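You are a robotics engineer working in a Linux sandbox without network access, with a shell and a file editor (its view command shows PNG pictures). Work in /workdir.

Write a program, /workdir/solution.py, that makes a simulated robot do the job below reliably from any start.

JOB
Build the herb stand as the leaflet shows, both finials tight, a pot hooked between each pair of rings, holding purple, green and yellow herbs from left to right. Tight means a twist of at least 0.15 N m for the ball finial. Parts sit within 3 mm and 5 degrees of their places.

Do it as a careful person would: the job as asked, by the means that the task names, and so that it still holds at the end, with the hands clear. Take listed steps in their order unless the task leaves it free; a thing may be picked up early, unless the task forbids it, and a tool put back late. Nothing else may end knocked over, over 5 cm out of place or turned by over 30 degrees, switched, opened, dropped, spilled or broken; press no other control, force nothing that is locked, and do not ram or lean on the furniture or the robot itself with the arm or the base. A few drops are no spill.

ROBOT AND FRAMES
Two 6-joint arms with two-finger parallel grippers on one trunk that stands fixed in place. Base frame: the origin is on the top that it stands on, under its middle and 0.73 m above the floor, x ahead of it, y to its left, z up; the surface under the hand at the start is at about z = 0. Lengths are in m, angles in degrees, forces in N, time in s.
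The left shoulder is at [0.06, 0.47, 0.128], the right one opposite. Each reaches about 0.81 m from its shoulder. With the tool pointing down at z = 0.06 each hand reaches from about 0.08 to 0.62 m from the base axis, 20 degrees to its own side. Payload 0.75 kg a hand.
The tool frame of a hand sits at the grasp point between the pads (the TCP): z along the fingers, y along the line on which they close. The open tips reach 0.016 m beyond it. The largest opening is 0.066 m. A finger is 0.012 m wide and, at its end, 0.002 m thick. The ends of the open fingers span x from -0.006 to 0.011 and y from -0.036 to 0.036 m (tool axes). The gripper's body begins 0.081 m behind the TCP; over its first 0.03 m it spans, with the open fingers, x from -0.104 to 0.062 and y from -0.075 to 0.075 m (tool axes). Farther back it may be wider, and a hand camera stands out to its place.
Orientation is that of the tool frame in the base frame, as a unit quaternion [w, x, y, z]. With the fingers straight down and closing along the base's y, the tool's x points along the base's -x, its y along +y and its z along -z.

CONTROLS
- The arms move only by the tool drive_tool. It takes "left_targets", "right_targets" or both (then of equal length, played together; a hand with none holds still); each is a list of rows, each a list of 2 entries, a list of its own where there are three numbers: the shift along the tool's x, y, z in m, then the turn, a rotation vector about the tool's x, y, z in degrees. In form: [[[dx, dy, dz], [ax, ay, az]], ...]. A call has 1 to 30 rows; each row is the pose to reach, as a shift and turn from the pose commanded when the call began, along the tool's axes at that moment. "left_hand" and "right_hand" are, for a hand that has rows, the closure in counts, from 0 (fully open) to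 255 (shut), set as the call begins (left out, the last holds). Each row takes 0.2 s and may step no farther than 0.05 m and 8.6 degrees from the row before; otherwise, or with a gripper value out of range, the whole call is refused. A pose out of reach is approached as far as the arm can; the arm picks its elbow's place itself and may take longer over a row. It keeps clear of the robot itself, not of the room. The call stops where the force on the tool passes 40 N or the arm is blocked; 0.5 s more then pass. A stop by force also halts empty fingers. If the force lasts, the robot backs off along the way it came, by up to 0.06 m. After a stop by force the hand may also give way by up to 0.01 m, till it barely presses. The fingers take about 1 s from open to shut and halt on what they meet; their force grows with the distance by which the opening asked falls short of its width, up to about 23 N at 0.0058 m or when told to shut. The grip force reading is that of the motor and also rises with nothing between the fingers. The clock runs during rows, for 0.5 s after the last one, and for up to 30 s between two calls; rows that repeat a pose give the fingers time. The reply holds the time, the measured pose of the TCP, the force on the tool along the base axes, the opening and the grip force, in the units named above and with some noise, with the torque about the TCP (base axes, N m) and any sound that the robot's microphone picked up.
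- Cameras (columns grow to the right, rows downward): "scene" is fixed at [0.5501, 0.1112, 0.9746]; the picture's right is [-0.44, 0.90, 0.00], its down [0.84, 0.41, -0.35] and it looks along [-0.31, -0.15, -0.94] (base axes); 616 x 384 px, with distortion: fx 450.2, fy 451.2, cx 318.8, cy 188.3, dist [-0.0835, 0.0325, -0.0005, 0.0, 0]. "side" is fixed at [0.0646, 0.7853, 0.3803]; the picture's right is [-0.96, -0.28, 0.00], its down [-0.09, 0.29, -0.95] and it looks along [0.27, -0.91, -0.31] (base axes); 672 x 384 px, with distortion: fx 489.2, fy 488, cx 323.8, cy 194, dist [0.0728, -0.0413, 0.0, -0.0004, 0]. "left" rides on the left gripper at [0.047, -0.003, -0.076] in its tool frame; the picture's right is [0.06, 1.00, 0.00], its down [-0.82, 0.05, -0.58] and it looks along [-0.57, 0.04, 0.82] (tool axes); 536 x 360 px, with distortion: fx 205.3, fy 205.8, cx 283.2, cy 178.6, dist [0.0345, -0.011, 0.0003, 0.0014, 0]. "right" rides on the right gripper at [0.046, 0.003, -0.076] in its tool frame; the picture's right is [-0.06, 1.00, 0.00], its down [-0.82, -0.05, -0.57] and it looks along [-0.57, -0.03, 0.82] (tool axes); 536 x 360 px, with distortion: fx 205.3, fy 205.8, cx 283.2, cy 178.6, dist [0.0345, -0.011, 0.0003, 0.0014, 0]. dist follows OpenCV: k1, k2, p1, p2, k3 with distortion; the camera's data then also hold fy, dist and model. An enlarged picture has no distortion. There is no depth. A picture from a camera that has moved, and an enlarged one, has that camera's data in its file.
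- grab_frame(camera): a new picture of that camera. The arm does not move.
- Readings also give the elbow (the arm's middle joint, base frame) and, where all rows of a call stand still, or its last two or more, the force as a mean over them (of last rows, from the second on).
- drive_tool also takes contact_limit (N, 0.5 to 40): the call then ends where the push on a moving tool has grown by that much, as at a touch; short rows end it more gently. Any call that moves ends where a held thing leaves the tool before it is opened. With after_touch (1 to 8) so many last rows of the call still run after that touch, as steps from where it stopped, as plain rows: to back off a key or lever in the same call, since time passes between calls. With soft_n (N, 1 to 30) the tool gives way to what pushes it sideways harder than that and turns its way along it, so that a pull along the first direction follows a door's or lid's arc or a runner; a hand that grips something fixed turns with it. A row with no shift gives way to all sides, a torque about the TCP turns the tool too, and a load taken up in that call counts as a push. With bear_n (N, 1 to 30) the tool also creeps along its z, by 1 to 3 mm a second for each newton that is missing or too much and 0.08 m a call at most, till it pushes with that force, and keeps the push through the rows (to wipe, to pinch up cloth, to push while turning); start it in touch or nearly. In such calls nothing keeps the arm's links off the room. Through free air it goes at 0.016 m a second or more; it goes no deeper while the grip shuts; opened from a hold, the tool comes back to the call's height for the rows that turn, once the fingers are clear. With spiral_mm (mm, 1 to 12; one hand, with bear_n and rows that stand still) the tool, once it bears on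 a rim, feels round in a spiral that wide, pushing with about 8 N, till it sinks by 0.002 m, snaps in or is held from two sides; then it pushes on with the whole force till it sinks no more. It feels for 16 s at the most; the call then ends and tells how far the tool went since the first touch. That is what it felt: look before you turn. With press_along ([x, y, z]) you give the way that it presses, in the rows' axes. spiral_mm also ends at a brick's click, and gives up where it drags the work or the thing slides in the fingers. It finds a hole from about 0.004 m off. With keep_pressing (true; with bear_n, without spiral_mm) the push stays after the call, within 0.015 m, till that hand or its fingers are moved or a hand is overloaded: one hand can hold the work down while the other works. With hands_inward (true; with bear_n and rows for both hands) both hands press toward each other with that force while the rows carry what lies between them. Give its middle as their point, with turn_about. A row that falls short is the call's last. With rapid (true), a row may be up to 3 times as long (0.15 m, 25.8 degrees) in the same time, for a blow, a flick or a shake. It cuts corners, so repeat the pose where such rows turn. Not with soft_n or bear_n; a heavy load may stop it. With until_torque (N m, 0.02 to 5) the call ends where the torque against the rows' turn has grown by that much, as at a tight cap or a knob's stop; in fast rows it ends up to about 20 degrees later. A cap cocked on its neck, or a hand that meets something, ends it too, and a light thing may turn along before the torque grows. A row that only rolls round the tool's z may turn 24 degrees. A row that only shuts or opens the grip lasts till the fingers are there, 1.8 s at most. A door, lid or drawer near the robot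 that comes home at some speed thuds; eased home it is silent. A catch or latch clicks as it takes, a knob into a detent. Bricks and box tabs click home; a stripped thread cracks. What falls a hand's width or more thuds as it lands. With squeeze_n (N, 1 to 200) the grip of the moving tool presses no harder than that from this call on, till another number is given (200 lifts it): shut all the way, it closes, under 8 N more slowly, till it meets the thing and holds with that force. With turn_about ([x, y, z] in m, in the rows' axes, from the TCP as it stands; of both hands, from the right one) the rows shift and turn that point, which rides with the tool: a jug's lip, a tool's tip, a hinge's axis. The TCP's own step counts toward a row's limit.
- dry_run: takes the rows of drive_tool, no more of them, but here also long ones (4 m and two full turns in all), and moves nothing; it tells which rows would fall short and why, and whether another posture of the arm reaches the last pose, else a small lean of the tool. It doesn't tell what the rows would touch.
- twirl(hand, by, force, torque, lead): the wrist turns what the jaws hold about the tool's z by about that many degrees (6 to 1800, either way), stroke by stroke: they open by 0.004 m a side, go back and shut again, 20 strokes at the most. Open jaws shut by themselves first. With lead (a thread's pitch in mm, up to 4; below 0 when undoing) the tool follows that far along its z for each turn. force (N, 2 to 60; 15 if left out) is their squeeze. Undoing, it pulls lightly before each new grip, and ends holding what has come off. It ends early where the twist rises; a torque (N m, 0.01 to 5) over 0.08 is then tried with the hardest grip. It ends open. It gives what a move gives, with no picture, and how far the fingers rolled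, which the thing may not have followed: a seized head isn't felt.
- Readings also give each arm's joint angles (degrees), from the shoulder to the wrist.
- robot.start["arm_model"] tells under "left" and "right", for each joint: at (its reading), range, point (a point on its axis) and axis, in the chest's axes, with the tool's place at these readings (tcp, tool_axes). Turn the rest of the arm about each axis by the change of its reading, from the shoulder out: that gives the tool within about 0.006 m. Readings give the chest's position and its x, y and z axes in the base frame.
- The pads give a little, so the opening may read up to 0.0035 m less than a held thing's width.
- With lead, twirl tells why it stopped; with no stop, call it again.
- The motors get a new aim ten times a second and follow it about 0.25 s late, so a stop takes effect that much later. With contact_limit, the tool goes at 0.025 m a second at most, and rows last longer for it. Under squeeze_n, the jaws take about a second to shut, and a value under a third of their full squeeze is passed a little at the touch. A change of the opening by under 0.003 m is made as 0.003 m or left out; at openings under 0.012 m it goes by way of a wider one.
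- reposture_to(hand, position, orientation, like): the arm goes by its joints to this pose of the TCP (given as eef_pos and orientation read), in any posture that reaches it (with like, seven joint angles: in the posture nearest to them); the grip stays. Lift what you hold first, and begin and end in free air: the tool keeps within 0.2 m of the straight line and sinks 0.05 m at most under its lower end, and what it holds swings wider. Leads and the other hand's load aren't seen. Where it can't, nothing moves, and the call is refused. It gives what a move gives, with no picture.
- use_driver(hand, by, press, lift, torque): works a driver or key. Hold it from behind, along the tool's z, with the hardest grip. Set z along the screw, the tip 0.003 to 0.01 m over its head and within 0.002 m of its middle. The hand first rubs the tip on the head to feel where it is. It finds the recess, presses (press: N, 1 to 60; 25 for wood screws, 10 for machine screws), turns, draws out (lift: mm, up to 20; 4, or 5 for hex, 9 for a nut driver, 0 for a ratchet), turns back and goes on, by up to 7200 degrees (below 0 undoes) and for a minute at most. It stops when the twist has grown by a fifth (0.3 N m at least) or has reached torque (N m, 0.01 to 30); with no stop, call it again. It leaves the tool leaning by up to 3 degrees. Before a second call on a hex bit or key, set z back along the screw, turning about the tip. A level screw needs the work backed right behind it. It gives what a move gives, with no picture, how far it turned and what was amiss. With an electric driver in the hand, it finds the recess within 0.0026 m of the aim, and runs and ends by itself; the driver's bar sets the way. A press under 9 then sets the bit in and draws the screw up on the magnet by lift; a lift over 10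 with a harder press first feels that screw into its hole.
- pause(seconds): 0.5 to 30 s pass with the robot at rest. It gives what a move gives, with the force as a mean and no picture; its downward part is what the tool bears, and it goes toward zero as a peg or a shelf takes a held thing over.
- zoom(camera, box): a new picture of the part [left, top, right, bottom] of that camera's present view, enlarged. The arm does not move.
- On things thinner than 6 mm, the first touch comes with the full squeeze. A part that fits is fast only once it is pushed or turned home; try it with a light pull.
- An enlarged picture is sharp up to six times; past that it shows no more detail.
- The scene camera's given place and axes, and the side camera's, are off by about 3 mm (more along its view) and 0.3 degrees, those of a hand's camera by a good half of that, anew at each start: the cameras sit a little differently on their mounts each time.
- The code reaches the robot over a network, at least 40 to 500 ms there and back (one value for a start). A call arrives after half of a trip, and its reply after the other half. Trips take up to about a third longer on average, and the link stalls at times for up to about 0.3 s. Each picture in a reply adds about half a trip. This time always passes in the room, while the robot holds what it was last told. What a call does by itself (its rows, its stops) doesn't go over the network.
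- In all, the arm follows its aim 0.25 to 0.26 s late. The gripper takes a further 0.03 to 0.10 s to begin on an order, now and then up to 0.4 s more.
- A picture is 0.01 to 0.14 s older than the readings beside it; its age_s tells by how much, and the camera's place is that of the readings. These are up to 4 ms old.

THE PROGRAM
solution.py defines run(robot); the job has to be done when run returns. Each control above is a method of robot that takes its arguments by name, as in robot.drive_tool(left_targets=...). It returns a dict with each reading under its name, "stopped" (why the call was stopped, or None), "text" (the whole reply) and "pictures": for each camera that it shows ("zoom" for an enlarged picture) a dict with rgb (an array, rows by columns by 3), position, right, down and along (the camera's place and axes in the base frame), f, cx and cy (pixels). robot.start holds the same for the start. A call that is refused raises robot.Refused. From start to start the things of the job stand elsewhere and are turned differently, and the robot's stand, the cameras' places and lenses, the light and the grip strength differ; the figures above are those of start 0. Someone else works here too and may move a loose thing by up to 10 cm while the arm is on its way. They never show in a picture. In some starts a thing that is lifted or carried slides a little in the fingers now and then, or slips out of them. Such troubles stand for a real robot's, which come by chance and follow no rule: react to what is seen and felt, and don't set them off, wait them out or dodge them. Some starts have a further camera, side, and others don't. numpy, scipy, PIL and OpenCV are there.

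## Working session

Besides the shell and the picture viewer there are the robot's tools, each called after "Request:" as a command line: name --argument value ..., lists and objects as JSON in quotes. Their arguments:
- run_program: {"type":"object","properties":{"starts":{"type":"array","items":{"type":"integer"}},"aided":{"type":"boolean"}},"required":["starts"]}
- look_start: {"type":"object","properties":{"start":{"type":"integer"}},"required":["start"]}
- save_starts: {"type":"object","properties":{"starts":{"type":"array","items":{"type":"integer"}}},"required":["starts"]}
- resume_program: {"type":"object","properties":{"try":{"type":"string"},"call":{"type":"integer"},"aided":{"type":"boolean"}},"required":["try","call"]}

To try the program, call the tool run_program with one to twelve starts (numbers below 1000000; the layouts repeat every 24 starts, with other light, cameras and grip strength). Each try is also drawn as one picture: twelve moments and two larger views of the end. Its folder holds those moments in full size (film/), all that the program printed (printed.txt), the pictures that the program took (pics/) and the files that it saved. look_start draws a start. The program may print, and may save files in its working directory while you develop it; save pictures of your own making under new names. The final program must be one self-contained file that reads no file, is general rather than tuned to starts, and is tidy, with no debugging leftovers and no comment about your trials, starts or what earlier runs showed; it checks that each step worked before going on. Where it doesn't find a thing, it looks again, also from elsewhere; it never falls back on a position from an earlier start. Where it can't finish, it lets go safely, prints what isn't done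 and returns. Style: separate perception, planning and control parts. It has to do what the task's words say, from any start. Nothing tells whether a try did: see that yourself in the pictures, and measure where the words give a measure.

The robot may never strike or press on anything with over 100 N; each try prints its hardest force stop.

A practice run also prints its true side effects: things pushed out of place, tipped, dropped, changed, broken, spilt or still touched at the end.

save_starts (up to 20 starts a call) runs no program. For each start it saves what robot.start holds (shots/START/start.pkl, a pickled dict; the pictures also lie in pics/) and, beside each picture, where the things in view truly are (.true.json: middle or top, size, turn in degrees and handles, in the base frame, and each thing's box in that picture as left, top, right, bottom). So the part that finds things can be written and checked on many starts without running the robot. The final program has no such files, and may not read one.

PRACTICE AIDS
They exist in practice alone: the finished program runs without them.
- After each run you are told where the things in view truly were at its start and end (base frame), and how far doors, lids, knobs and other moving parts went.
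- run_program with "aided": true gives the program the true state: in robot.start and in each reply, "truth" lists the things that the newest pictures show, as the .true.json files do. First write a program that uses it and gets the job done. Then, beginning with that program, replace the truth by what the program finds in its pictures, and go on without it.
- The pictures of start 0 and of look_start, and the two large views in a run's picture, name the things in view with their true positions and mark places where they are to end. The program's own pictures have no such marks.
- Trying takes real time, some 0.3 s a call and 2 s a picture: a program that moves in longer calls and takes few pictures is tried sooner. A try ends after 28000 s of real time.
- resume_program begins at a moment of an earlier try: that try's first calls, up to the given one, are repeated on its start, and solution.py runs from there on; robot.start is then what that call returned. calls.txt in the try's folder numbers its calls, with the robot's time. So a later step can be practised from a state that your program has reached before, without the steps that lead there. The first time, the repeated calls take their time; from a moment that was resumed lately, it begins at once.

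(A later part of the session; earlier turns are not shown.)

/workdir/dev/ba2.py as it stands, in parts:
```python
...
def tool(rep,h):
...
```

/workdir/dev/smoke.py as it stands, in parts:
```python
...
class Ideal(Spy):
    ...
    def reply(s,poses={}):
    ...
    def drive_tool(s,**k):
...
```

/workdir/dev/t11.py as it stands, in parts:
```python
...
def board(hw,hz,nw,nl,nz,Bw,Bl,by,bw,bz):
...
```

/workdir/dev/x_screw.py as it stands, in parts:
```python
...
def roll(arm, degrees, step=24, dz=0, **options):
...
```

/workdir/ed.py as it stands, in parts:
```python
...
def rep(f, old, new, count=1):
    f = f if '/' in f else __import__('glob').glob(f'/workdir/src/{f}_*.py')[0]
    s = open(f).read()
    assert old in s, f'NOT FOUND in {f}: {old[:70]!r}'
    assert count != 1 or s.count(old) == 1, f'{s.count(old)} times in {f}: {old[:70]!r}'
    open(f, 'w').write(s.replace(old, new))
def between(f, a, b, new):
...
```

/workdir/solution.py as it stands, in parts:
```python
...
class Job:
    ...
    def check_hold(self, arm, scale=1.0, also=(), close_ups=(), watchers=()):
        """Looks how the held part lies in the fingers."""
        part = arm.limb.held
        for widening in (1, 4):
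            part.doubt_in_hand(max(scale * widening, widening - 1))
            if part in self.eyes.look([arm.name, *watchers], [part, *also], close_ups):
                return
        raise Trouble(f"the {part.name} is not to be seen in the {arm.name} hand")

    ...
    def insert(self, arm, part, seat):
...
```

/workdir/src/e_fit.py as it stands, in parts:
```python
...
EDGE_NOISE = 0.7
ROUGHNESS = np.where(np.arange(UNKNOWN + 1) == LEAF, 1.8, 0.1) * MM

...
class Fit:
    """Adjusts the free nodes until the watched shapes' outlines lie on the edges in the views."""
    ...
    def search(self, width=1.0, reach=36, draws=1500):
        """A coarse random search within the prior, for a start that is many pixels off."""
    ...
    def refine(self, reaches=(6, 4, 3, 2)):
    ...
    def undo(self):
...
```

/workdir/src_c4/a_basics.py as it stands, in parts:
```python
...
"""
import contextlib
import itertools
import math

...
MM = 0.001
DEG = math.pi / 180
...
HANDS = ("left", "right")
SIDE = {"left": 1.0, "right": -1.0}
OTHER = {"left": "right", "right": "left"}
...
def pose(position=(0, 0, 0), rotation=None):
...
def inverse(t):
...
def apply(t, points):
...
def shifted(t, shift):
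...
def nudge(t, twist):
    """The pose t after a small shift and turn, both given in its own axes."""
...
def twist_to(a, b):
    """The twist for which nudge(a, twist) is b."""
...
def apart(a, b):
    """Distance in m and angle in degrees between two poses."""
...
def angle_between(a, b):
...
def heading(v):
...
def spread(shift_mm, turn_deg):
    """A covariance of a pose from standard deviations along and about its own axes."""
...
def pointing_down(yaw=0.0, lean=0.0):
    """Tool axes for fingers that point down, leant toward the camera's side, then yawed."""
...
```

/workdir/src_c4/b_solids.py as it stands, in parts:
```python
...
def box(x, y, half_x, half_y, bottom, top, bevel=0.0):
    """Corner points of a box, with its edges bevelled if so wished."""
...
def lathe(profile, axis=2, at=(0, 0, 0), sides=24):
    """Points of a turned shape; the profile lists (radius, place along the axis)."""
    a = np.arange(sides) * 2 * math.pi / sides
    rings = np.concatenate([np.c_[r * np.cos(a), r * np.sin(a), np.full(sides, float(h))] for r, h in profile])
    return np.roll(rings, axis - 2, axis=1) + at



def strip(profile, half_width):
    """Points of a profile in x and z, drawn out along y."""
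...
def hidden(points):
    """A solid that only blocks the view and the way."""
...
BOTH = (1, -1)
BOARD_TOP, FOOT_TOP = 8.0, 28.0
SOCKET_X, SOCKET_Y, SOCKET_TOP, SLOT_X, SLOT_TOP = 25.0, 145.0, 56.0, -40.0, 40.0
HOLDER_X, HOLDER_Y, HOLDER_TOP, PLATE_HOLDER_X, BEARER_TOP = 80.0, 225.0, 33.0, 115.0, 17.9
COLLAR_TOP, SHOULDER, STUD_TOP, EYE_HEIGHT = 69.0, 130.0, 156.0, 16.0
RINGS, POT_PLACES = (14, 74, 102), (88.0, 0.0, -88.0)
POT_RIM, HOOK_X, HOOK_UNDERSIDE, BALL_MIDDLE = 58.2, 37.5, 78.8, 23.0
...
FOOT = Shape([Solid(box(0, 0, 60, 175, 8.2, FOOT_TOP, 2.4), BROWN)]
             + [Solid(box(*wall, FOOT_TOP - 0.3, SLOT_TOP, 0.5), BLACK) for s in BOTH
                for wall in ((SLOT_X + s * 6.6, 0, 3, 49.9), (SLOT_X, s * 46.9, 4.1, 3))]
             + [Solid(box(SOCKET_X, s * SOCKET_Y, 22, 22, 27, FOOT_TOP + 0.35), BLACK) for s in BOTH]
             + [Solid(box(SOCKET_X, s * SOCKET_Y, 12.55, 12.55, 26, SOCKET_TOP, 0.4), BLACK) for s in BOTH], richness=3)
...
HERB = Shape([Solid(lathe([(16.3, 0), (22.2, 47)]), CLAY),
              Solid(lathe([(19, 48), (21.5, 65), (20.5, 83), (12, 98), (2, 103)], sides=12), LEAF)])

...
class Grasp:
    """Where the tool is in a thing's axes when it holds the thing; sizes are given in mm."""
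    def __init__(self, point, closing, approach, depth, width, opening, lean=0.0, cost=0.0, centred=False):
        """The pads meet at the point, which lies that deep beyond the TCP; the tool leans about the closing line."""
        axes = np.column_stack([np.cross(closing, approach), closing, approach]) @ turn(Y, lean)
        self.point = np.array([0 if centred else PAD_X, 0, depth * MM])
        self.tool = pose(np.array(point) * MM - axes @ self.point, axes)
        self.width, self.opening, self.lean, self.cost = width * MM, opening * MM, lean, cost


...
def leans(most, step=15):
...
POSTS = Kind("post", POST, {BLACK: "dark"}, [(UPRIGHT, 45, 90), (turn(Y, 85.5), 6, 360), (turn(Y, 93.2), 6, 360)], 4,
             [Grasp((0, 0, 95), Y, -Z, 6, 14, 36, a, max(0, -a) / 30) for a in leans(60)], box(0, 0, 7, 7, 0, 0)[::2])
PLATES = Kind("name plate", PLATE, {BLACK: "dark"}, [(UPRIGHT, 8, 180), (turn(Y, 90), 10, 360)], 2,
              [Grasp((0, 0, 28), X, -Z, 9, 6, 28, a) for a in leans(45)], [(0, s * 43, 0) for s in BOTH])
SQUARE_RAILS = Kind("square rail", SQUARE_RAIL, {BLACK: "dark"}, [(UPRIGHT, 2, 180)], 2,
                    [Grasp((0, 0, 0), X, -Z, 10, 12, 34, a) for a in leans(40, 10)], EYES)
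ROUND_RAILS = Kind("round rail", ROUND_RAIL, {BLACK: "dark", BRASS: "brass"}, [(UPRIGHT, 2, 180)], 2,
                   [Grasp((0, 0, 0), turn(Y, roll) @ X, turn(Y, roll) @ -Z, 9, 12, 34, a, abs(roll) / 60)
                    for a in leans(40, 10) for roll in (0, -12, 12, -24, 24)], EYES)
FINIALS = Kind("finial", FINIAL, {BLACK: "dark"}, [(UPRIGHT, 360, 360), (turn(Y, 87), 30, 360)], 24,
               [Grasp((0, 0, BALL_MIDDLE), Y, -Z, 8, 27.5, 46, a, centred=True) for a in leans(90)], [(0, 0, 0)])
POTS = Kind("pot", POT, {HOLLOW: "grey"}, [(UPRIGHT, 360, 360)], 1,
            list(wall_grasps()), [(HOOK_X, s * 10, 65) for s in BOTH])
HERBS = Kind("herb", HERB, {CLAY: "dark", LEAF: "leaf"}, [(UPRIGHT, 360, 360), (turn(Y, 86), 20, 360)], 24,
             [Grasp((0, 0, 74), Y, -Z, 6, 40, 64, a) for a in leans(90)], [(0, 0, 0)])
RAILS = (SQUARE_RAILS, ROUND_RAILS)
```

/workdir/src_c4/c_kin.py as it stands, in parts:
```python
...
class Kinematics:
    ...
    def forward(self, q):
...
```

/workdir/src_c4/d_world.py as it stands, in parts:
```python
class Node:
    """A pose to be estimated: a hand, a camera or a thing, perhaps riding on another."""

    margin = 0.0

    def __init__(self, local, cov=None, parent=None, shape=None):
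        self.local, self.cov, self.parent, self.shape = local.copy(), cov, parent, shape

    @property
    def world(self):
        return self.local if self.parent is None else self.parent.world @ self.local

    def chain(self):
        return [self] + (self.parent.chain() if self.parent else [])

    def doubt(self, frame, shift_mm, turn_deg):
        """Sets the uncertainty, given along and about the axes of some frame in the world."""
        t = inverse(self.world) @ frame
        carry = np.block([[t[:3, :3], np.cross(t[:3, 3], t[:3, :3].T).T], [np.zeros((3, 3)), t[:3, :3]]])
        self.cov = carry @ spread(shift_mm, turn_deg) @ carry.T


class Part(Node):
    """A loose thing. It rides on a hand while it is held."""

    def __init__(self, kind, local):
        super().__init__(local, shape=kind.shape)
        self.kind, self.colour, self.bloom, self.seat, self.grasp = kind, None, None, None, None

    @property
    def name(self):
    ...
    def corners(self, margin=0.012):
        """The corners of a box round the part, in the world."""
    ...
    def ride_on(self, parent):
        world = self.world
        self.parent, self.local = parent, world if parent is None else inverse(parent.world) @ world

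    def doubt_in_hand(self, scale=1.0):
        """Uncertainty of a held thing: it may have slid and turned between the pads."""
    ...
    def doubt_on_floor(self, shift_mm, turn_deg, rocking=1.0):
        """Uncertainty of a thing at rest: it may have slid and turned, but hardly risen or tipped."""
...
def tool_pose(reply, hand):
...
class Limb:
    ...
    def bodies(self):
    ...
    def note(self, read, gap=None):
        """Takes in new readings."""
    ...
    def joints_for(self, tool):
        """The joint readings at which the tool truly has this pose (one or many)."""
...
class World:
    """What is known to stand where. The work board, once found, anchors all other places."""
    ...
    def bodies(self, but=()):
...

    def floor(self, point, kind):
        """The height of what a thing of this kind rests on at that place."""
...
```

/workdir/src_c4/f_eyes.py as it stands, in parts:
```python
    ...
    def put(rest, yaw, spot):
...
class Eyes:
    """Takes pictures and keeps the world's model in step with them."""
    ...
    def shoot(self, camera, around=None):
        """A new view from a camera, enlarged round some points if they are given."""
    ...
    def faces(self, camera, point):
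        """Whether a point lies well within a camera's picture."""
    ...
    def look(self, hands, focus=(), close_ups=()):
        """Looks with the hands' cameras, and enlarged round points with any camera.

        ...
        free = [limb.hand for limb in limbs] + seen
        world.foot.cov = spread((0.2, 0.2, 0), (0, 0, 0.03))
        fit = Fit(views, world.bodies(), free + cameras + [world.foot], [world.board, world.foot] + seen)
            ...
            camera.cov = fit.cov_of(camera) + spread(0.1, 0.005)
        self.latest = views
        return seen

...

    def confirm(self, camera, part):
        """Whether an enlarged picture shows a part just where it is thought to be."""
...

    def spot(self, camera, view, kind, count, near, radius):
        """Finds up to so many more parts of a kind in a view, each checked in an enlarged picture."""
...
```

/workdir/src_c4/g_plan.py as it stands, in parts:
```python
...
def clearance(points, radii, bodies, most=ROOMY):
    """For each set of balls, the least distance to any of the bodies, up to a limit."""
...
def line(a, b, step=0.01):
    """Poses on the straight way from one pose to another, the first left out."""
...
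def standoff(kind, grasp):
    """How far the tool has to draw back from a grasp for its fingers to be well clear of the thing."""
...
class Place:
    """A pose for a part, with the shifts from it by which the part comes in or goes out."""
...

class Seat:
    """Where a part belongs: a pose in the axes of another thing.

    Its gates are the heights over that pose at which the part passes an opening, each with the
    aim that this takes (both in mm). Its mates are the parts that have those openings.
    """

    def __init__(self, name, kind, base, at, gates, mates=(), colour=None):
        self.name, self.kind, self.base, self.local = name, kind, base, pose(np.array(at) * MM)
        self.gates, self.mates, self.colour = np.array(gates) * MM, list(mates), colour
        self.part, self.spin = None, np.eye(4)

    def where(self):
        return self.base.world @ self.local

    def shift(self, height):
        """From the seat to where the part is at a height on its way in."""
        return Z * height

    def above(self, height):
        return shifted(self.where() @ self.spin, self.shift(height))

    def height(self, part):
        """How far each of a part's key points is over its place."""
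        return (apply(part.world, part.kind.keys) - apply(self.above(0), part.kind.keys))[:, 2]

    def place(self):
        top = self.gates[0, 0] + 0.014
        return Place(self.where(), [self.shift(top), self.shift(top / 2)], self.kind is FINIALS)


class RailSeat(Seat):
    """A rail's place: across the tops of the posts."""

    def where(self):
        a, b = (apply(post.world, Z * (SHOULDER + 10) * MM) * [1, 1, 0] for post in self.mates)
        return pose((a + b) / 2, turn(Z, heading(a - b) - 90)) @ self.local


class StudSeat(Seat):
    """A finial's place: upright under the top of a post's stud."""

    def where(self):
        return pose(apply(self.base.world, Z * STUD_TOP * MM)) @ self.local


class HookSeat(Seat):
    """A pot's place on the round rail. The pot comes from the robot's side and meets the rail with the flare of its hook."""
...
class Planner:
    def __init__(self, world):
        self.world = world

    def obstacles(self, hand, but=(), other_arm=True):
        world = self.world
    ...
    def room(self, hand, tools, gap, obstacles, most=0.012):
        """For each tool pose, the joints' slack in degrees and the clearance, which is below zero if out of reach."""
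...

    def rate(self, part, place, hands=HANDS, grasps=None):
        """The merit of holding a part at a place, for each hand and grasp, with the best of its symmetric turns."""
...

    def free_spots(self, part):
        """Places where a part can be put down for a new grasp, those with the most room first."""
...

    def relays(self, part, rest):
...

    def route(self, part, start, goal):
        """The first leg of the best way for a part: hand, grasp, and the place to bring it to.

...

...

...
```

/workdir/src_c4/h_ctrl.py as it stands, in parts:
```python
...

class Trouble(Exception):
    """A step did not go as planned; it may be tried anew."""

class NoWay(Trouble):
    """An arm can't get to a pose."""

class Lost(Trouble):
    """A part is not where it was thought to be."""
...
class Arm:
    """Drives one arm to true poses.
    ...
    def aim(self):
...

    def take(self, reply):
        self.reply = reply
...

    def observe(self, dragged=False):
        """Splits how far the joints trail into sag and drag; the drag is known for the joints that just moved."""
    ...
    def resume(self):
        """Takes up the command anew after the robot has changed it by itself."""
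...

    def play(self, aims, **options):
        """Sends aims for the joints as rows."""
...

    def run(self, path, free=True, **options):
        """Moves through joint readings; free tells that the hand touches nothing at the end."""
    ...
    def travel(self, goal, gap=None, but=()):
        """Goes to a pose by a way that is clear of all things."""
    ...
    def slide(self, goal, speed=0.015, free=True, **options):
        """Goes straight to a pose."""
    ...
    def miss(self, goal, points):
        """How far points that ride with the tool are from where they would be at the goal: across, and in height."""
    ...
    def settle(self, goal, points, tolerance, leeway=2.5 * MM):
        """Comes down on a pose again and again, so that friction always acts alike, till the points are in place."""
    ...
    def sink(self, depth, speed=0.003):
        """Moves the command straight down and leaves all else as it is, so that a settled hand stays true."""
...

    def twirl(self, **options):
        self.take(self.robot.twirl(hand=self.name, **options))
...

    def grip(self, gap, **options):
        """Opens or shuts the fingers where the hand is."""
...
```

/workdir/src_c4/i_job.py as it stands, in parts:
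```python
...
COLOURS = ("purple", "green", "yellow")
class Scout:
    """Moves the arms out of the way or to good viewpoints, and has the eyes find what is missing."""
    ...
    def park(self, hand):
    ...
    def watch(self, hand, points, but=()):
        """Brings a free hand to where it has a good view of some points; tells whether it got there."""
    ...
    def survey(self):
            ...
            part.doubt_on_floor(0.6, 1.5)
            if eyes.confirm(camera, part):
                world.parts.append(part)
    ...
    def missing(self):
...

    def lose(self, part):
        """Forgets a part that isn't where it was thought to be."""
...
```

```bash
cd /workdir; grep -ah gripped runs/020_start*/dev.txt runs/019*/dev.txt | awk '{print}' | sort | uniq | tr '\n' ';'; cat > /tmp/e2.py <<'E'
import sys; sys.path.insert(0,'/workdir')
from ed import *
rep('e', "LEAF, 1.8, 0.1)", "LEAF, 2.0, 0.1)")
rep('b', "[(19, 48), (21.5, 65), (20.5, 83), (12, 98), (2, 103)]", "[(21, 48), (23.7, 62), (23.7, 86), (16, 100), (3.5, 104.5)]")
rep('b', "[Grasp((0, 0, 74), Y, -Z, 6, 40, 64, a) for a in leans(90)]", "[Grasp((0, 0, 74), Y, -Z, 6, 43, 64, a, 1.0 if 0 < a < 60 else 0.0) for a in leans(90)]")
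rep('b', "axis - 2, axis=1) + at\n\n\n\n", "axis - 2, axis=1) + at\n\n\n")
rep('a', "import contextlib\n", "import contextlib\nimport copy\n")
# world
rep('d', '''    def chain(self):''', '''    def put(self, world):
        self.local = world if self.parent is None else inverse(self.parent.world) @ world

    def chain(self):''')
rep('d', '''        world = self.world
        self.parent, self.local = parent, world if parent is None else inverse(parent.world) @ world
''', '''        world, self.parent = self.world, parent
        self.put(world)
''')
rep('d', '''"""A loose thing. It rides on a hand while it is held."""''', '''"""A part of the kit. It rides on a hand while it is held, and on the foot once it is fitted."""''')
rep('d', "self.kind, self.colour, self.bloom, self.seat, self.grasp = kind, None, None, None, None", "self.kind, self.colour, self.bloom, self.grasp = kind, None, None, None")
rep('d', '''    def floor(self, point, kind):''', '''    def loose(self):
        return [p for p in self.parts if p.parent is None]

    def floor(self, point, kind):''')
# eyes
rep('f', "        self.latest = views\n", "")
rep('f', "world.foot.cov = spread((0.2, 0.2, 0), (0, 0, 0.03))", "world.foot.cov = spread((0.3, 0.3, 0), (0, 0, 0.05))")
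between('f', "    def confirm(self, camera, part):", "    def spot(", '''    def presence(self, camera, part):
        """The share of a part's outline that an enlarged picture shows where it should be; None if it is hidden."""
        view = self.shoot(camera, part.corners())
        fit = Fit([view], self.world.bodies([part]) + [part], [part], [part]).search(draws=300).refine((5, 3, 2))
        fit.undo()
        return fit.share() if fit.expected.get(part, 0) >= 30 else None

    def follow_foot(self, camera):
        """Finds the foot anew if it has been pushed over the board."""
        world, foot = self.world, self.world.foot
        view = self.shoot(camera, apply(foot.world, FOOT.points * 1.3))
        foot.cov = spread((4, 4, 0), (0, 0, 1.5))
        fit = Fit([view], world.bodies(), [foot, view.camera], [world.board, foot]).search().refine()
        found = foot.local
        fit.undo()
        distance, angle = apart(foot.local, found)
        if fit.share([foot]) > self.SURE and (distance > 0.002 or angle > 0.7):
            foot.local = found

''')
# planning
between('g', "class Seat:", "class RailSeat", '''class Seat:
    """Where a part belongs: a pose in the axes of another thing.

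    Its gates are the heights over that pose at which the part passes an opening, each with the
    aim that this takes (both in mm). Its mates are the parts that have those openings. A part
    is through a gate when it has sunk past it by the entry depth.
    """

    entry = 0.003

    def __init__(self, name, kind, base, at, gates, mates=(), colour=None):
        self.name, self.kind, self.base, self.local = name, kind, base, pose(np.array(at) * MM)
        self.gates, self.mates, self.colour = np.array(gates) * MM, list(mates), colour
        self.top = self.gates[0, 0] + 0.014
        self.part, self.spin = None, np.eye(4)

    def where(self):
        return self.base.world @ self.local

    def shift(self, height):
        """From the seat to where the part is at a height on its way in."""
        return Z * height

    def above(self, height):
        return shifted(self.where() @ self.spin, self.shift(height))

    def height(self, part):
        """How far each of a part's key points is over its place."""
        return (apply(part.world, part.kind.keys) - apply(self.above(0), part.kind.keys))[:, 2]

    def holds(self, part):
        """Whether a part sits in its place; a herb's ragged outline allows only a rougher measure."""
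        distance = np.linalg.norm(part.middle - apply(self.above(0), part.shape.middle))
        angle = angle_between(part.world[:3, 2], self.where()[:3, 2]) if part.kind.round else apart(part.world, self.above(0))[1]
        return max(distance / 0.003, angle / 5) < (3 if part.kind is HERBS else 1)

    def place(self):
        return Place(self.where(), [self.shift(self.top), self.shift(self.top / 2)], self.kind is FINIALS)


''')
rep('g', '''upright under the top of a post's stud."""
''', '''upright under the top of a post's stud."""

    entry = 0.0015
''')
between('g', "    def rate(self", "    def free_spots", '''    def rate(self, part, place, hands=HANDS, grasps=None, spare=1.0):
        """The merit of holding a part at a place, for each hand and grasp, with the best of its symmetric turns.

        With less to spare, poses nearer to the joints' limits and to other things will do.
        """
        kind, rated = part.kind, {}
        for hand in hands:
            obstacles = self.obstacles(hand, [part], other_arm=False)
            for grasp in grasps or kind.grasps:
                tools = place.at @ kind.spins @ grasp.tool
                tilt = np.arccos(np.clip(-tools[:, 2, 2], -1, 1)) / DEG
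                left = np.flatnonzero((tilt < (5 if place.upright_tool else 78 - 10 * spare)) & (np.abs(tools[:, 2, 1]) < 0.45))
                merit = -(tilt / 45) ** 2 - grasp.cost - (self.world.limbs[hand].joints_for(tools)[:, 5] / 240) ** 2
                slack, clear = np.full(len(tools), 15.0), np.full(len(tools), 0.012)
                back = standoff(kind, grasp)
                stations = [tools] + [tools @ pose(-Z * d) for d in (back, back / 2)] + [pose(shift) @ tools for shift in place.way]
                for station in stations:
                    if len(left):
                        s, c = self.room(hand, station[left], grasp.opening, obstacles)
                        slack[left], clear[left] = np.minimum(slack[left], s), np.minimum(clear[left], c)
                        left = left[(s > 2.5 * spare) & (c > 0.003 * (spare - 1))]
                if len(left):
                    merit = merit + slack / 15 + clear / 0.012 - 1.5 * self.failures.count((hand, grasp))
                    best = left[np.argmax(merit[left])]
                    rated[hand, grasp] = (merit[best], kind.spins[best])
        return rated

    def spin_for(self, hand, place):
        """The best symmetric turn at a place for the part that a hand holds, as it now lies in the fingers; None if none will do."""
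        part = self.world.limbs[hand].held
        hold = copy.copy(part.grasp)
        hold.tool = inverse(part.local)
        return self.rate(part, place, [hand], [hold], spare=0).get((hand, hold), (None, None))[1]

''')
rep('g', '''    def __init__(self, world):
        self.world = world

    def obstacles''', '''    """Chooses hands, grasps and ways. It shuns the hands and grasps that are listed as failures."""

    def __init__(self, world):
        self.world, self.failures = world, []

    def obstacles''')
# control
between('h', "    def play(self", "    def run(self", '''    def send(self, twists, **options):
        """Sends twists from the commanded pose as the rows of one call; gives the reason if it was stopped."""
        rows = [[t[:3].tolist(), (t[3:] / DEG).tolist()] for t in twists]
        try:
            self.reply = self.robot.drive_tool(**{f"{self.name}_targets": rows}, **options)
        except self.robot.Refused as refusal:
            raise Trouble(f"a move of the {self.name} arm was refused: {refusal}") from refusal
        for hand, limb in self.world.limbs.items():
            limb.note(tool_pose(self.reply, hand), self.reply[f"{hand}_finger_gap"])
        self.command = nudge(self.command, twists[-1])
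        if self.reply["stopped"]:
            self.resume()
        if self.limb.held is not None and self.limb.gap < self.limb.held.grasp.width * 0.4 - 0.0005:
            raise Lost(self.limb.held, f"has left the {self.name} hand")
        return self.reply["stopped"]

    def play(self, aims, **options):
        """Sends aims for the joints."""
        poses = list(self.limb.kin.forward(np.array(aims)))
        if apart(self.command, poses[0])[0] > 0.045 or apart(self.command, poses[0])[1] > 8:
            poses[:1] = line(self.command, poses[0], 0.03)
        while poses:
            twists = [twist_to(self.command, p) for p in poses[:30]]
            twists = list(itertools.takewhile(lambda t: np.linalg.norm(t[3:]) < 150 * DEG, twists))
            poses = poses[len(twists):]
            if self.send(twists, **options):
                raise Trouble(f"the {self.name} arm was stopped: {self.reply['stopped']}")

''')
between('h', "    def take(self", "    def observe", '''    @property
    def rolled(self):
        """The last joint's angle about the tool's z."""
        return self.limb.kin.sense * self.aim[5]

    @property
    def twist(self):
        """The torque that resists a roll about the tool's z."""
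        return -float(np.dot(self.reply[f"{self.name}_torque"], self.pose[:3, 2]))

''')
between('h', "    def twirl(self", "    def grip", '''    def roll(self, degrees, step=20, **options):
        """Turns the last joint alone, about the tool's z; tells whether something stopped it."""
        shares = np.linspace(0, 1, math.ceil(abs(degrees) / step + 0.001) + 1)[1:]
        stopped = self.send(np.outer(shares, np.r_[0, 0, 0, Z * degrees * DEG]), **options)
        self.wanted = np.r_[self.wanted[:5], self.limb.q[5]]
        return bool(stopped)

''')
# scout
rep('i', '''            if eyes.confirm(camera, part):''', '''            if (eyes.presence(camera, part) or 0) > eyes.SURE:''')
between('i', "    def lose(self", None, '''    def review(self):
        """With the arms parked, checks that the foot and the loose parts are still where they were, and looks for those that aren't."""
        for hand in HANDS:
            self.park(hand)
        self.eyes.follow_foot("scene")
        for part in self.world.loose():
            part.doubt_on_floor(2, 1 if part.kind in RAILS else 4, 2)
            share = self.eyes.presence("scene", part)
            if share is not None and share < 0.45:
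                self.world.parts.remove(part)
        if self.missing():
            self.search()
''')
E
python3 /tmp/e2.py
cat > src/j_job.py <<'E'


# ======================================================================================
# The job: taking parts up and setting them down
# ======================================================================================

class Handler:
    def __init__(self, world, eyes, planner):
        self.world, self.eyes, self.planner = world, eyes, planner

    def pick(self, arm, part, grasp, start):
        """Takes a part up. Gives False if it was found a little elsewhere, so that the plan has to be made anew."""
        limb, kind = arm.limb, part.kind
        part.local = part.local @ self.planner.rate(part, start, [arm.name], [grasp], spare=0)[arm.name, grasp][1]
        planned, back = part.world, pose(-Z * standoff(kind, grasp))
        arm.travel(planned @ grasp.tool @ back, grasp.opening)
        part.doubt_on_floor(2.5, 1 if kind in RAILS else 4, 2)
        if part not in self.eyes.look([arm.name], [part], [(arm.name, part.corners())]):
            raise Lost(part, "is not where it was")
        moved, turned = apart(planned, part.world)
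        if moved > 0.008 or turned > 15 or not self.planner.rate(part, Place(part.world, start.way), [arm.name], [grasp], spare=0.5):
            return False
        arm.slide(part.world @ grasp.tool @ back)
        arm.slide(part.world @ grasp.tool @ pose(-Z * 0.005))
        part.doubt_on_floor(1, 0.3 if kind in RAILS else 2, 1.5)
        self.eyes.look([arm.name], [part])
        arm.settle(part.world @ grasp.tool, [grasp.point], 0.8 * MM, 1.5 * MM)
        arm.grip(0.0, squeeze_n=FULL_SQUEEZE)
        if not grasp.catches(limb.gap):
            arm.grip(grasp.opening)
            arm.slide(arm.pose @ back)
            raise Lost(part, "was not caught")
        part.ride_on(limb.hand)
        part.grasp, limb.held = grasp, part
        off = twist_to(pose(grasp.point), part.local @ grasp.tool @ pose(grasp.point)) * [1, 0, 1, 0, 1, 0]
        part.local = nudge(pose(grasp.point), off) @ pose(-grasp.point) @ inverse(grasp.tool)
        arm.slide(shifted(arm.pose, start.way[0]), 0.01)
        self.check_hold(arm)
        return True

    def check_hold(self, arm, scale=1.0, also=(), close_ups=(), watchers=()):
        """Looks how the held part lies in the fingers."""
        part = arm.limb.held
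        for widening in (1, 4):
            part.doubt_in_hand(max(scale * widening, widening - 1))
            if part in self.eyes.look([arm.name, *watchers], [part, *also], close_ups):
                return
        raise Trouble(f"the {part.name} is not to be seen in the {arm.name} hand")

    def open_hand(self, arm):
        part, grasp = arm.limb.held, arm.limb.held.grasp
        part.ride_on(None)
        part.grasp = arm.limb.held = None
        arm.grip(grasp.opening)

    def let_go(self, arm):
        back = standoff(arm.limb.held.kind, arm.limb.held.grasp)
        self.open_hand(arm)
        arm.slide(arm.pose @ pose(-Z * back))

    def put_down(self, arm, place):
        part, spin = arm.limb.held, self.planner.spin_for(arm.name, place)
        if spin is None:
            raise NoWay(f"the {arm.name} arm can't set the {part.name} down as it is held")
        at = place.at @ spin
        arm.travel(shifted(at, Z * 0.014) @ inverse(part.local))
        with contextlib.suppress(Unseen):
            self.check_hold(arm)
        arm.settle(shifted(at, Z * 0.005) @ inverse(part.local), [part.grasp.point], 2 * MM, 2 * MM)
        arm.sink(part.world[2, 3] - at[2, 3] + 0.001)
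        self.let_go(arm)
        part.put(at)
        part.doubt_on_floor(2, 4, 2)
        if part not in self.eyes.look([arm.name], [part]):
            raise Lost(part, "did not stay where it was put")

    def set_aside(self, arm):
        """Puts a held part down wherever it can be done."""
        for place in self.planner.resting_places(arm.limb.held):
            with contextlib.suppress(NoWay):
                return self.put_down(arm, place)
        raise NoWay(f"there is no place to set the {arm.limb.held.name} down")


# ======================================================================================
# The job: fitting parts
# ======================================================================================

class Fitter:
    """Brings a held part into its seat by eye, while the free hand watches from the side."""

    HOVER = 0.004
    SWING, THREAD_PITCH, RUNNING_SQUEEZE = 165.0, 0.00125, 10
    BINDING_TWIST, AIMED_TWIST, LEAST_TWIST = 0.08, 0.3, 0.2

    def __init__(self, eyes, planner, scout, handler):
        self.eyes, self.planner, self.scout, self.handler = eyes, planner, scout, handler
        self.watchers = []

    def fit(self, arm, seat):
        part, other = arm.limb.held, OTHER[arm.name]
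        spin = self.planner.spin_for(arm.name, seat.place())
        if spin is None:
            raise NoWay(f"the {part.name} can't be fitted as it is held")
        seat.spin = spin
        arm.travel(seat.above(seat.top) @ inverse(part.local))
        self.watchers = [other] if self.scout.watch(other, self.spots(part, other), [part, *seat.mates]) else []
        try:
            for gate, tolerance in seat.gates:
                self.enter(arm, part, seat, gate, tolerance)
            if part.kind is FINIALS:
                self.screw_on(arm, part, seat)
            else:
                self.lower_home(arm, part, seat)
        except Trouble as trouble:
            if arm.limb.held is not None and not isinstance(trouble, Lost):
                arm.slide(shifted(arm.pose, Z * (seat.top - seat.height(part).min())), 0.008)
            raise
        self.inspect(arm, part, seat)

    def spots(self, part, hand):
        """Points round those of a part's key points that lie on a hand's side."""
        keys = apply(part.world, part.kind.keys)
        side = SIDE[hand] * keys[:, 1]
        return np.concatenate([key + box(0, 0, 0.02, 0.02, -0.025, 0.025) for key in keys[side > side.max() - 0.1]])

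    def look_at_seat(self, arm, seat, scale):
        """Looks closely at a held part and at what it is to meet."""
        part = arm.limb.held
        close_ups = [(hand, self.spots(part, hand)) for hand in self.watchers]
        for hand in HANDS if part.kind in RAILS else [arm.name]:
            spot = self.spots(part, hand)
            cameras = [arm.name, "scene"] if part.kind in RAILS else [arm.name]
            close_ups += [(camera, spot) for camera in cameras if self.eyes.faces(camera, spot.mean(0))]
        for mate in seat.mates:
            mate.doubt(mate.world, 0.2, 0.15)
        self.handler.check_hold(arm, scale, seat.mates, close_ups, self.watchers)

    def align(self, arm, part, seat, height, tolerance):
        """Brings a held part to just over an opening."""
        for round_ in range(4):
            self.look_at_seat(arm, seat, 1.0 if round_ == 0 else 0.3)
            goal, keys = seat.above(height) @ inverse(part.local), apply(part.local, part.kind.keys)
            across, up = arm.miss(goal, keys)
            if round_ and across < 1.5 * tolerance and up < 0.003:
                return
            far = across > 0.004 or up > 0.005
            if far:
                arm.slide(goal, 0.006)
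            arm.settle(goal, keys, tolerance)
            if tolerance > 1 * MM and across < 0.008:
                return

    def pass_gate(self, arm, part, seat, gate):
        """Lowers a held part through an opening; tells whether it went."""
        for step in (seat.height(part).max() - gate + 0.004, 0.003, 0.003):
            arm.sink(step)
            if seat.height(part).max() < gate - seat.entry:
                break
        self.look_at_seat(arm, seat, 0.5)
        return seat.height(part).max() < gate - 0.7 * seat.entry

    def enter(self, arm, part, seat, gate, tolerance):
        for _ in range(5):
            self.align(arm, part, seat, gate + self.HOVER, tolerance)
            if self.pass_gate(arm, part, seat, gate):
                return
            arm.slide(shifted(arm.pose, Z * (gate + 2 * self.HOVER - seat.height(part).min())), 0.008)
        raise Trouble(f"the {part.name} would not go in")

    def lower_home(self, arm, part, seat):
        """Lowers a held part the rest of the way, till its seat bears it, and lets it go."""
        if seat.height(part).mean() > 0.008:
            arm.slide(seat.above(0.005) @ inverse(part.local), 0.005, False)
        for _ in range(3):
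            before = seat.height(part).mean()
            arm.sink(np.clip(before + 0.001, 0.002, 0.006))
            if seat.height(part).mean() < 0.0005 or before - seat.height(part).mean() < 0.0008:
                break
        self.handler.let_go(arm)

    def screw_on(self, arm, part, seat):
        """Runs a finial down its stud, stroke by stroke, and tightens it."""
        grasp, jams = part.grasp, 0
        self.scout.park(OTHER[arm.name])
        self.watchers = []
        arm.roll(-self.SWING - arm.rolled)
        for _ in range(18):
            height, before = seat.height(part).max(), arm.rolled
            bound = arm.roll(self.SWING - before, until_torque=self.BINDING_TWIST)
            sunk = self.THREAD_PITCH * (arm.rolled - before) / 360
            if arm.limb.held is part:
                self.handler.open_hand(arm)
            else:
                arm.grip(grasp.opening)
            part.put(seat.above(max(height - sunk, 0)))
            jams = jams + 1 if bound and height > 0.004 else 0
            arm.roll((self.SWING if jams > 1 else -self.SWING) - arm.rolled)
            self.centre_over(arm, part, grasp, sunk)
            if bound and not jams and self.tighten(arm, grasp):
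                return arm.slide(arm.pose @ pose(-Z * standoff(part.kind, grasp)))
            arm.grip(0.0, squeeze_n=self.RUNNING_SQUEEZE)
            if not grasp.catches(arm.limb.gap):
                raise Lost(part, "has come off its stud")
            if jams > 1:
                arm.roll(-self.SWING - arm.rolled)
        raise Trouble(f"the {part.name} would not tighten")

    def centre_over(self, arm, part, grasp, sunk):
        """Follows a finial down its stud with the open hand, and keeps the hand on its axis."""
        arm.sink(max(sunk, 0.0001))
        part.doubt(part.world, (0.5, 0.5, 1.5), 0.5)
        self.eyes.look([arm.name], [part])
        goal = pose(apply(part.world, grasp.tool[:3, 3]), pointing_down(heading(-arm.pose[:3, 0])))
        across, up = arm.miss(goal, [grasp.point])
        if across > 0.0012 or up > 0.003 or angle_between(arm.pose[:3, 2], -Z) > 2:
            arm.settle(goal, [grasp.point], 0.7 * MM, 1.5 * MM)

    def tighten(self, arm, grasp):
        """Turns a finial on in small steps till the wrist feels the twist; tells whether it did. Ends with the hand open."""
        arm.roll(5, 2)
        idle, most = arm.twist, 0.0
        arm.grip(0.0, squeeze_n=FULL_SQUEEZE)
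        for _ in range(25):
            arm.roll(3, 1)
            most = max(most, arm.twist - idle)
            if most >= self.AIMED_TWIST:
                break
        arm.grip(grasp.opening)
        return most >= self.LEAST_TWIST

    def inspect(self, arm, part, seat):
        """Looks whether a part that was let go sits in its place; if so, it belongs to the stand from now on."""
        hands, seen = [arm.name, *self.watchers], False
        for scale in (1, 3):
            part.put(seat.above(0))
            part.doubt(part.world, np.array([1, 1, 2]) * scale, 1.5 * scale)
            seen = part in self.eyes.look(hands, [part], [(hand, part.corners()) for hand in hands])
            if seen and seat.holds(part):
                part.ride_on(self.eyes.world.foot)
                seat.part = part
                return
        raise Trouble(f"the {part.name} does not sit right") if seen else Lost(part, "did not stay in its place")


# ======================================================================================
# The job: the leaflet's steps
# ======================================================================================

class Job:
    ATTEMPTS = 9

    def __init__(self, robot):
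        self.world = world = World(robot.start)
        self.eyes, self.planner = Eyes(robot, world), Planner(world)
        self.arms = {hand: Arm(robot, world, self.planner, hand) for hand in HANDS}
        self.scout = Scout(world, self.eyes, self.arms)
        self.handler = Handler(world, self.eyes, self.planner)
        self.fitter = Fitter(self.eyes, self.planner, self.scout, self.handler)
        self.seats = []

    def leaflet_steps(self):
        """Yields the seats in the leaflet's order; each is worked out from the parts that are in place by then."""
        foot, posts, pots = self.world.foot, [], []
        for s in BOTH:
            yield (seat := Seat("post", POSTS, foot, (SOCKET_X, s * SOCKET_Y, FOOT_TOP), [(SOCKET_TOP - FOOT_TOP, 0.35)]))
            posts.append(seat.part)
        yield Seat("name plate", PLATES, foot, (SLOT_X, 0, FOOT_TOP), [(SLOT_TOP - FOOT_TOP, 0.35)])
        yield RailSeat("square rail", SQUARE_RAILS, foot, (0, 0, FOOT_TOP + COLLAR_TOP + 8),
                       [(STUD_TOP - COLLAR_TOP, 1.2), (SHOULDER - COLLAR_TOP, 0.35)], posts)
        yield (rail := RailSeat("round rail", ROUND_RAILS, foot, (0, 0, FOOT_TOP + SHOULDER + 8), [(STUD_TOP - SHOULDER, 0.4)], posts))
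        for post in posts:
            yield StudSeat("finial", FINIALS, post, (0, 0, SHOULDER + EYE_HEIGHT - STUD_TOP), [(STUD_TOP - SHOULDER - EYE_HEIGHT, 0.4)], [post])
        for y in POT_PLACES:
            yield (seat := HookSeat("pot", POTS, rail.part, (-HOOK_X, y, 5.9 - HOOK_UNDERSIDE), [(17, 0.6)], [rail.part]))
            pots.append(seat.part)
        for pot, colour in zip(pots, COLOURS):
            yield Seat(f"{colour} herb", HERBS, pot, (0, 0, 2), [(POT_RIM - 2, 1.2)], [pot], colour)

    def advance(self, seat):
        """Brings a part to a seat, or one leg of the way."""
        self.scout.review()
        goal, loose = seat.place(), [p for p in self.world.loose() if p.kind is seat.kind and p.colour == seat.colour]
        for part in sorted(loose, key=lambda p: np.linalg.norm(p.middle - goal.at[:3, 3])):
            astray = np.linalg.norm((part.world - goal.at)[:2, 3]) < 0.03
            start = Place(part.world, [Z * (seat.top if astray else 0.045 if part.kind is POSTS else 0.03)])
            if leg := self.planner.route(part, start, goal):
                break
        else:
            raise Trouble(f"no grasp brings a {seat.name} to its place" if loose else f"no {seat.name} is to be found")
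        hand, grasp, place = leg
        try:
            if not self.handler.pick(self.arms[hand], part, grasp, start):
                return
            if place is goal:
                self.fitter.fit(self.arms[hand], seat)
            else:
                self.handler.put_down(self.arms[hand], place)
        except Trouble:
            self.planner.failures.append((hand, grasp))
            raise

    def forget(self, part):
        """Gives up a part that is lost, so that it will be looked for."""
        for limb in self.world.limbs.values():
            if limb.held is part:
                limb.held = None
        self.world.parts.remove(part)

    def free_hands(self):
        """Sets down what a hand still holds after a step went wrong, and opens fingers that are shut."""
        for hand, arm in self.arms.items():
            if arm.limb.held is not None:
                self.scout.park(OTHER[hand])
                self.handler.set_aside(arm)

    def fill(self, seat):
        self.planner.failures.clear()
        for _ in range(self.ATTEMPTS):
            try:
                self.free_hands()
                self.advance(seat)
            except Trouble as trouble:
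                print(f"{seat.name}: {trouble}")
                if isinstance(trouble, Lost):
                    self.forget(trouble.part)
            if seat.part is not None:
                return
        raise Trouble(f"the {seat.name} could not be fitted")
E
cat > /tmp/e3.py <<'E'
import sys; sys.path.insert(0,'/workdir')
from ed import *
rep('b', "        self.width, self.opening, self.lean, self.cost = width * MM, opening * MM, lean, cost\n", '''        self.width, self.opening, self.cost = width * MM, opening * MM, cost

    def catches(self, gap):
        """Whether shut fingers at this gap have the thing between them."""
        return max(0.4 * self.width - 0.0005, self.width - 0.012) < gap < self.width + 0.006
''')
rep('h', "class Lost(Trouble):", '''class Unseen(Trouble):
    """A held part can't be made out in the pictures."""


class Lost(Trouble):''')
rep('h', "class Trouble(Exception):", "FULL_SQUEEZE = 200\n\n\nclass Trouble(Exception):")
rep('j', '''raise Trouble(f"the {part.name} is not to be seen in''', '''raise Unseen(f"the {part.name} is not to be seen in''')
rep('g', "    def route(self", '''    def resting_places(self, part):
        """Where a held part can be set aside: a rail on its bearers, other parts on a free spot."""
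        if part.kind in RAILS:
            for x in (-0.154, -0.096, -0.125):
                place = self.world.board.world @ pose((x, 0, BEARER_TOP * MM + 0.006))
                if clearance(apply(place, part.kind.skin)[None], 0.0, self.world.loose())[0] > 0.01:
                    yield Place(place)
        else:
            for rest in part.kind.rests:
                yield from self.relays(part, rest)

    def route(self''')
E
python3 /tmp/e3.py
```

```text
gripped finial 25.7 26.9;gripped finial 25.9 26.0;gripped finial 25.9 26.2;gripped green herb 42.5 25.7;gripped name plate 4.8 26.2;gripped name plate 4.8 26.9;gripped post 13.2 25.7;gripped post 13.2 26.5;gripped post 13.2 26.9;gripped post 13.2 27.3;gripped pot 2.9 25.9;gripped pot 2.9 26.0;gripped pot 3.1 25.8;gripped purple herb 43.2 25.7;gripped round rail 10.8 26.1;gripped round rail 11.0 27.1;gripped square rail 11.4 27.0;gripped square rail 11.5 26.2;gripped yellow herb 42.7 25.8;
```

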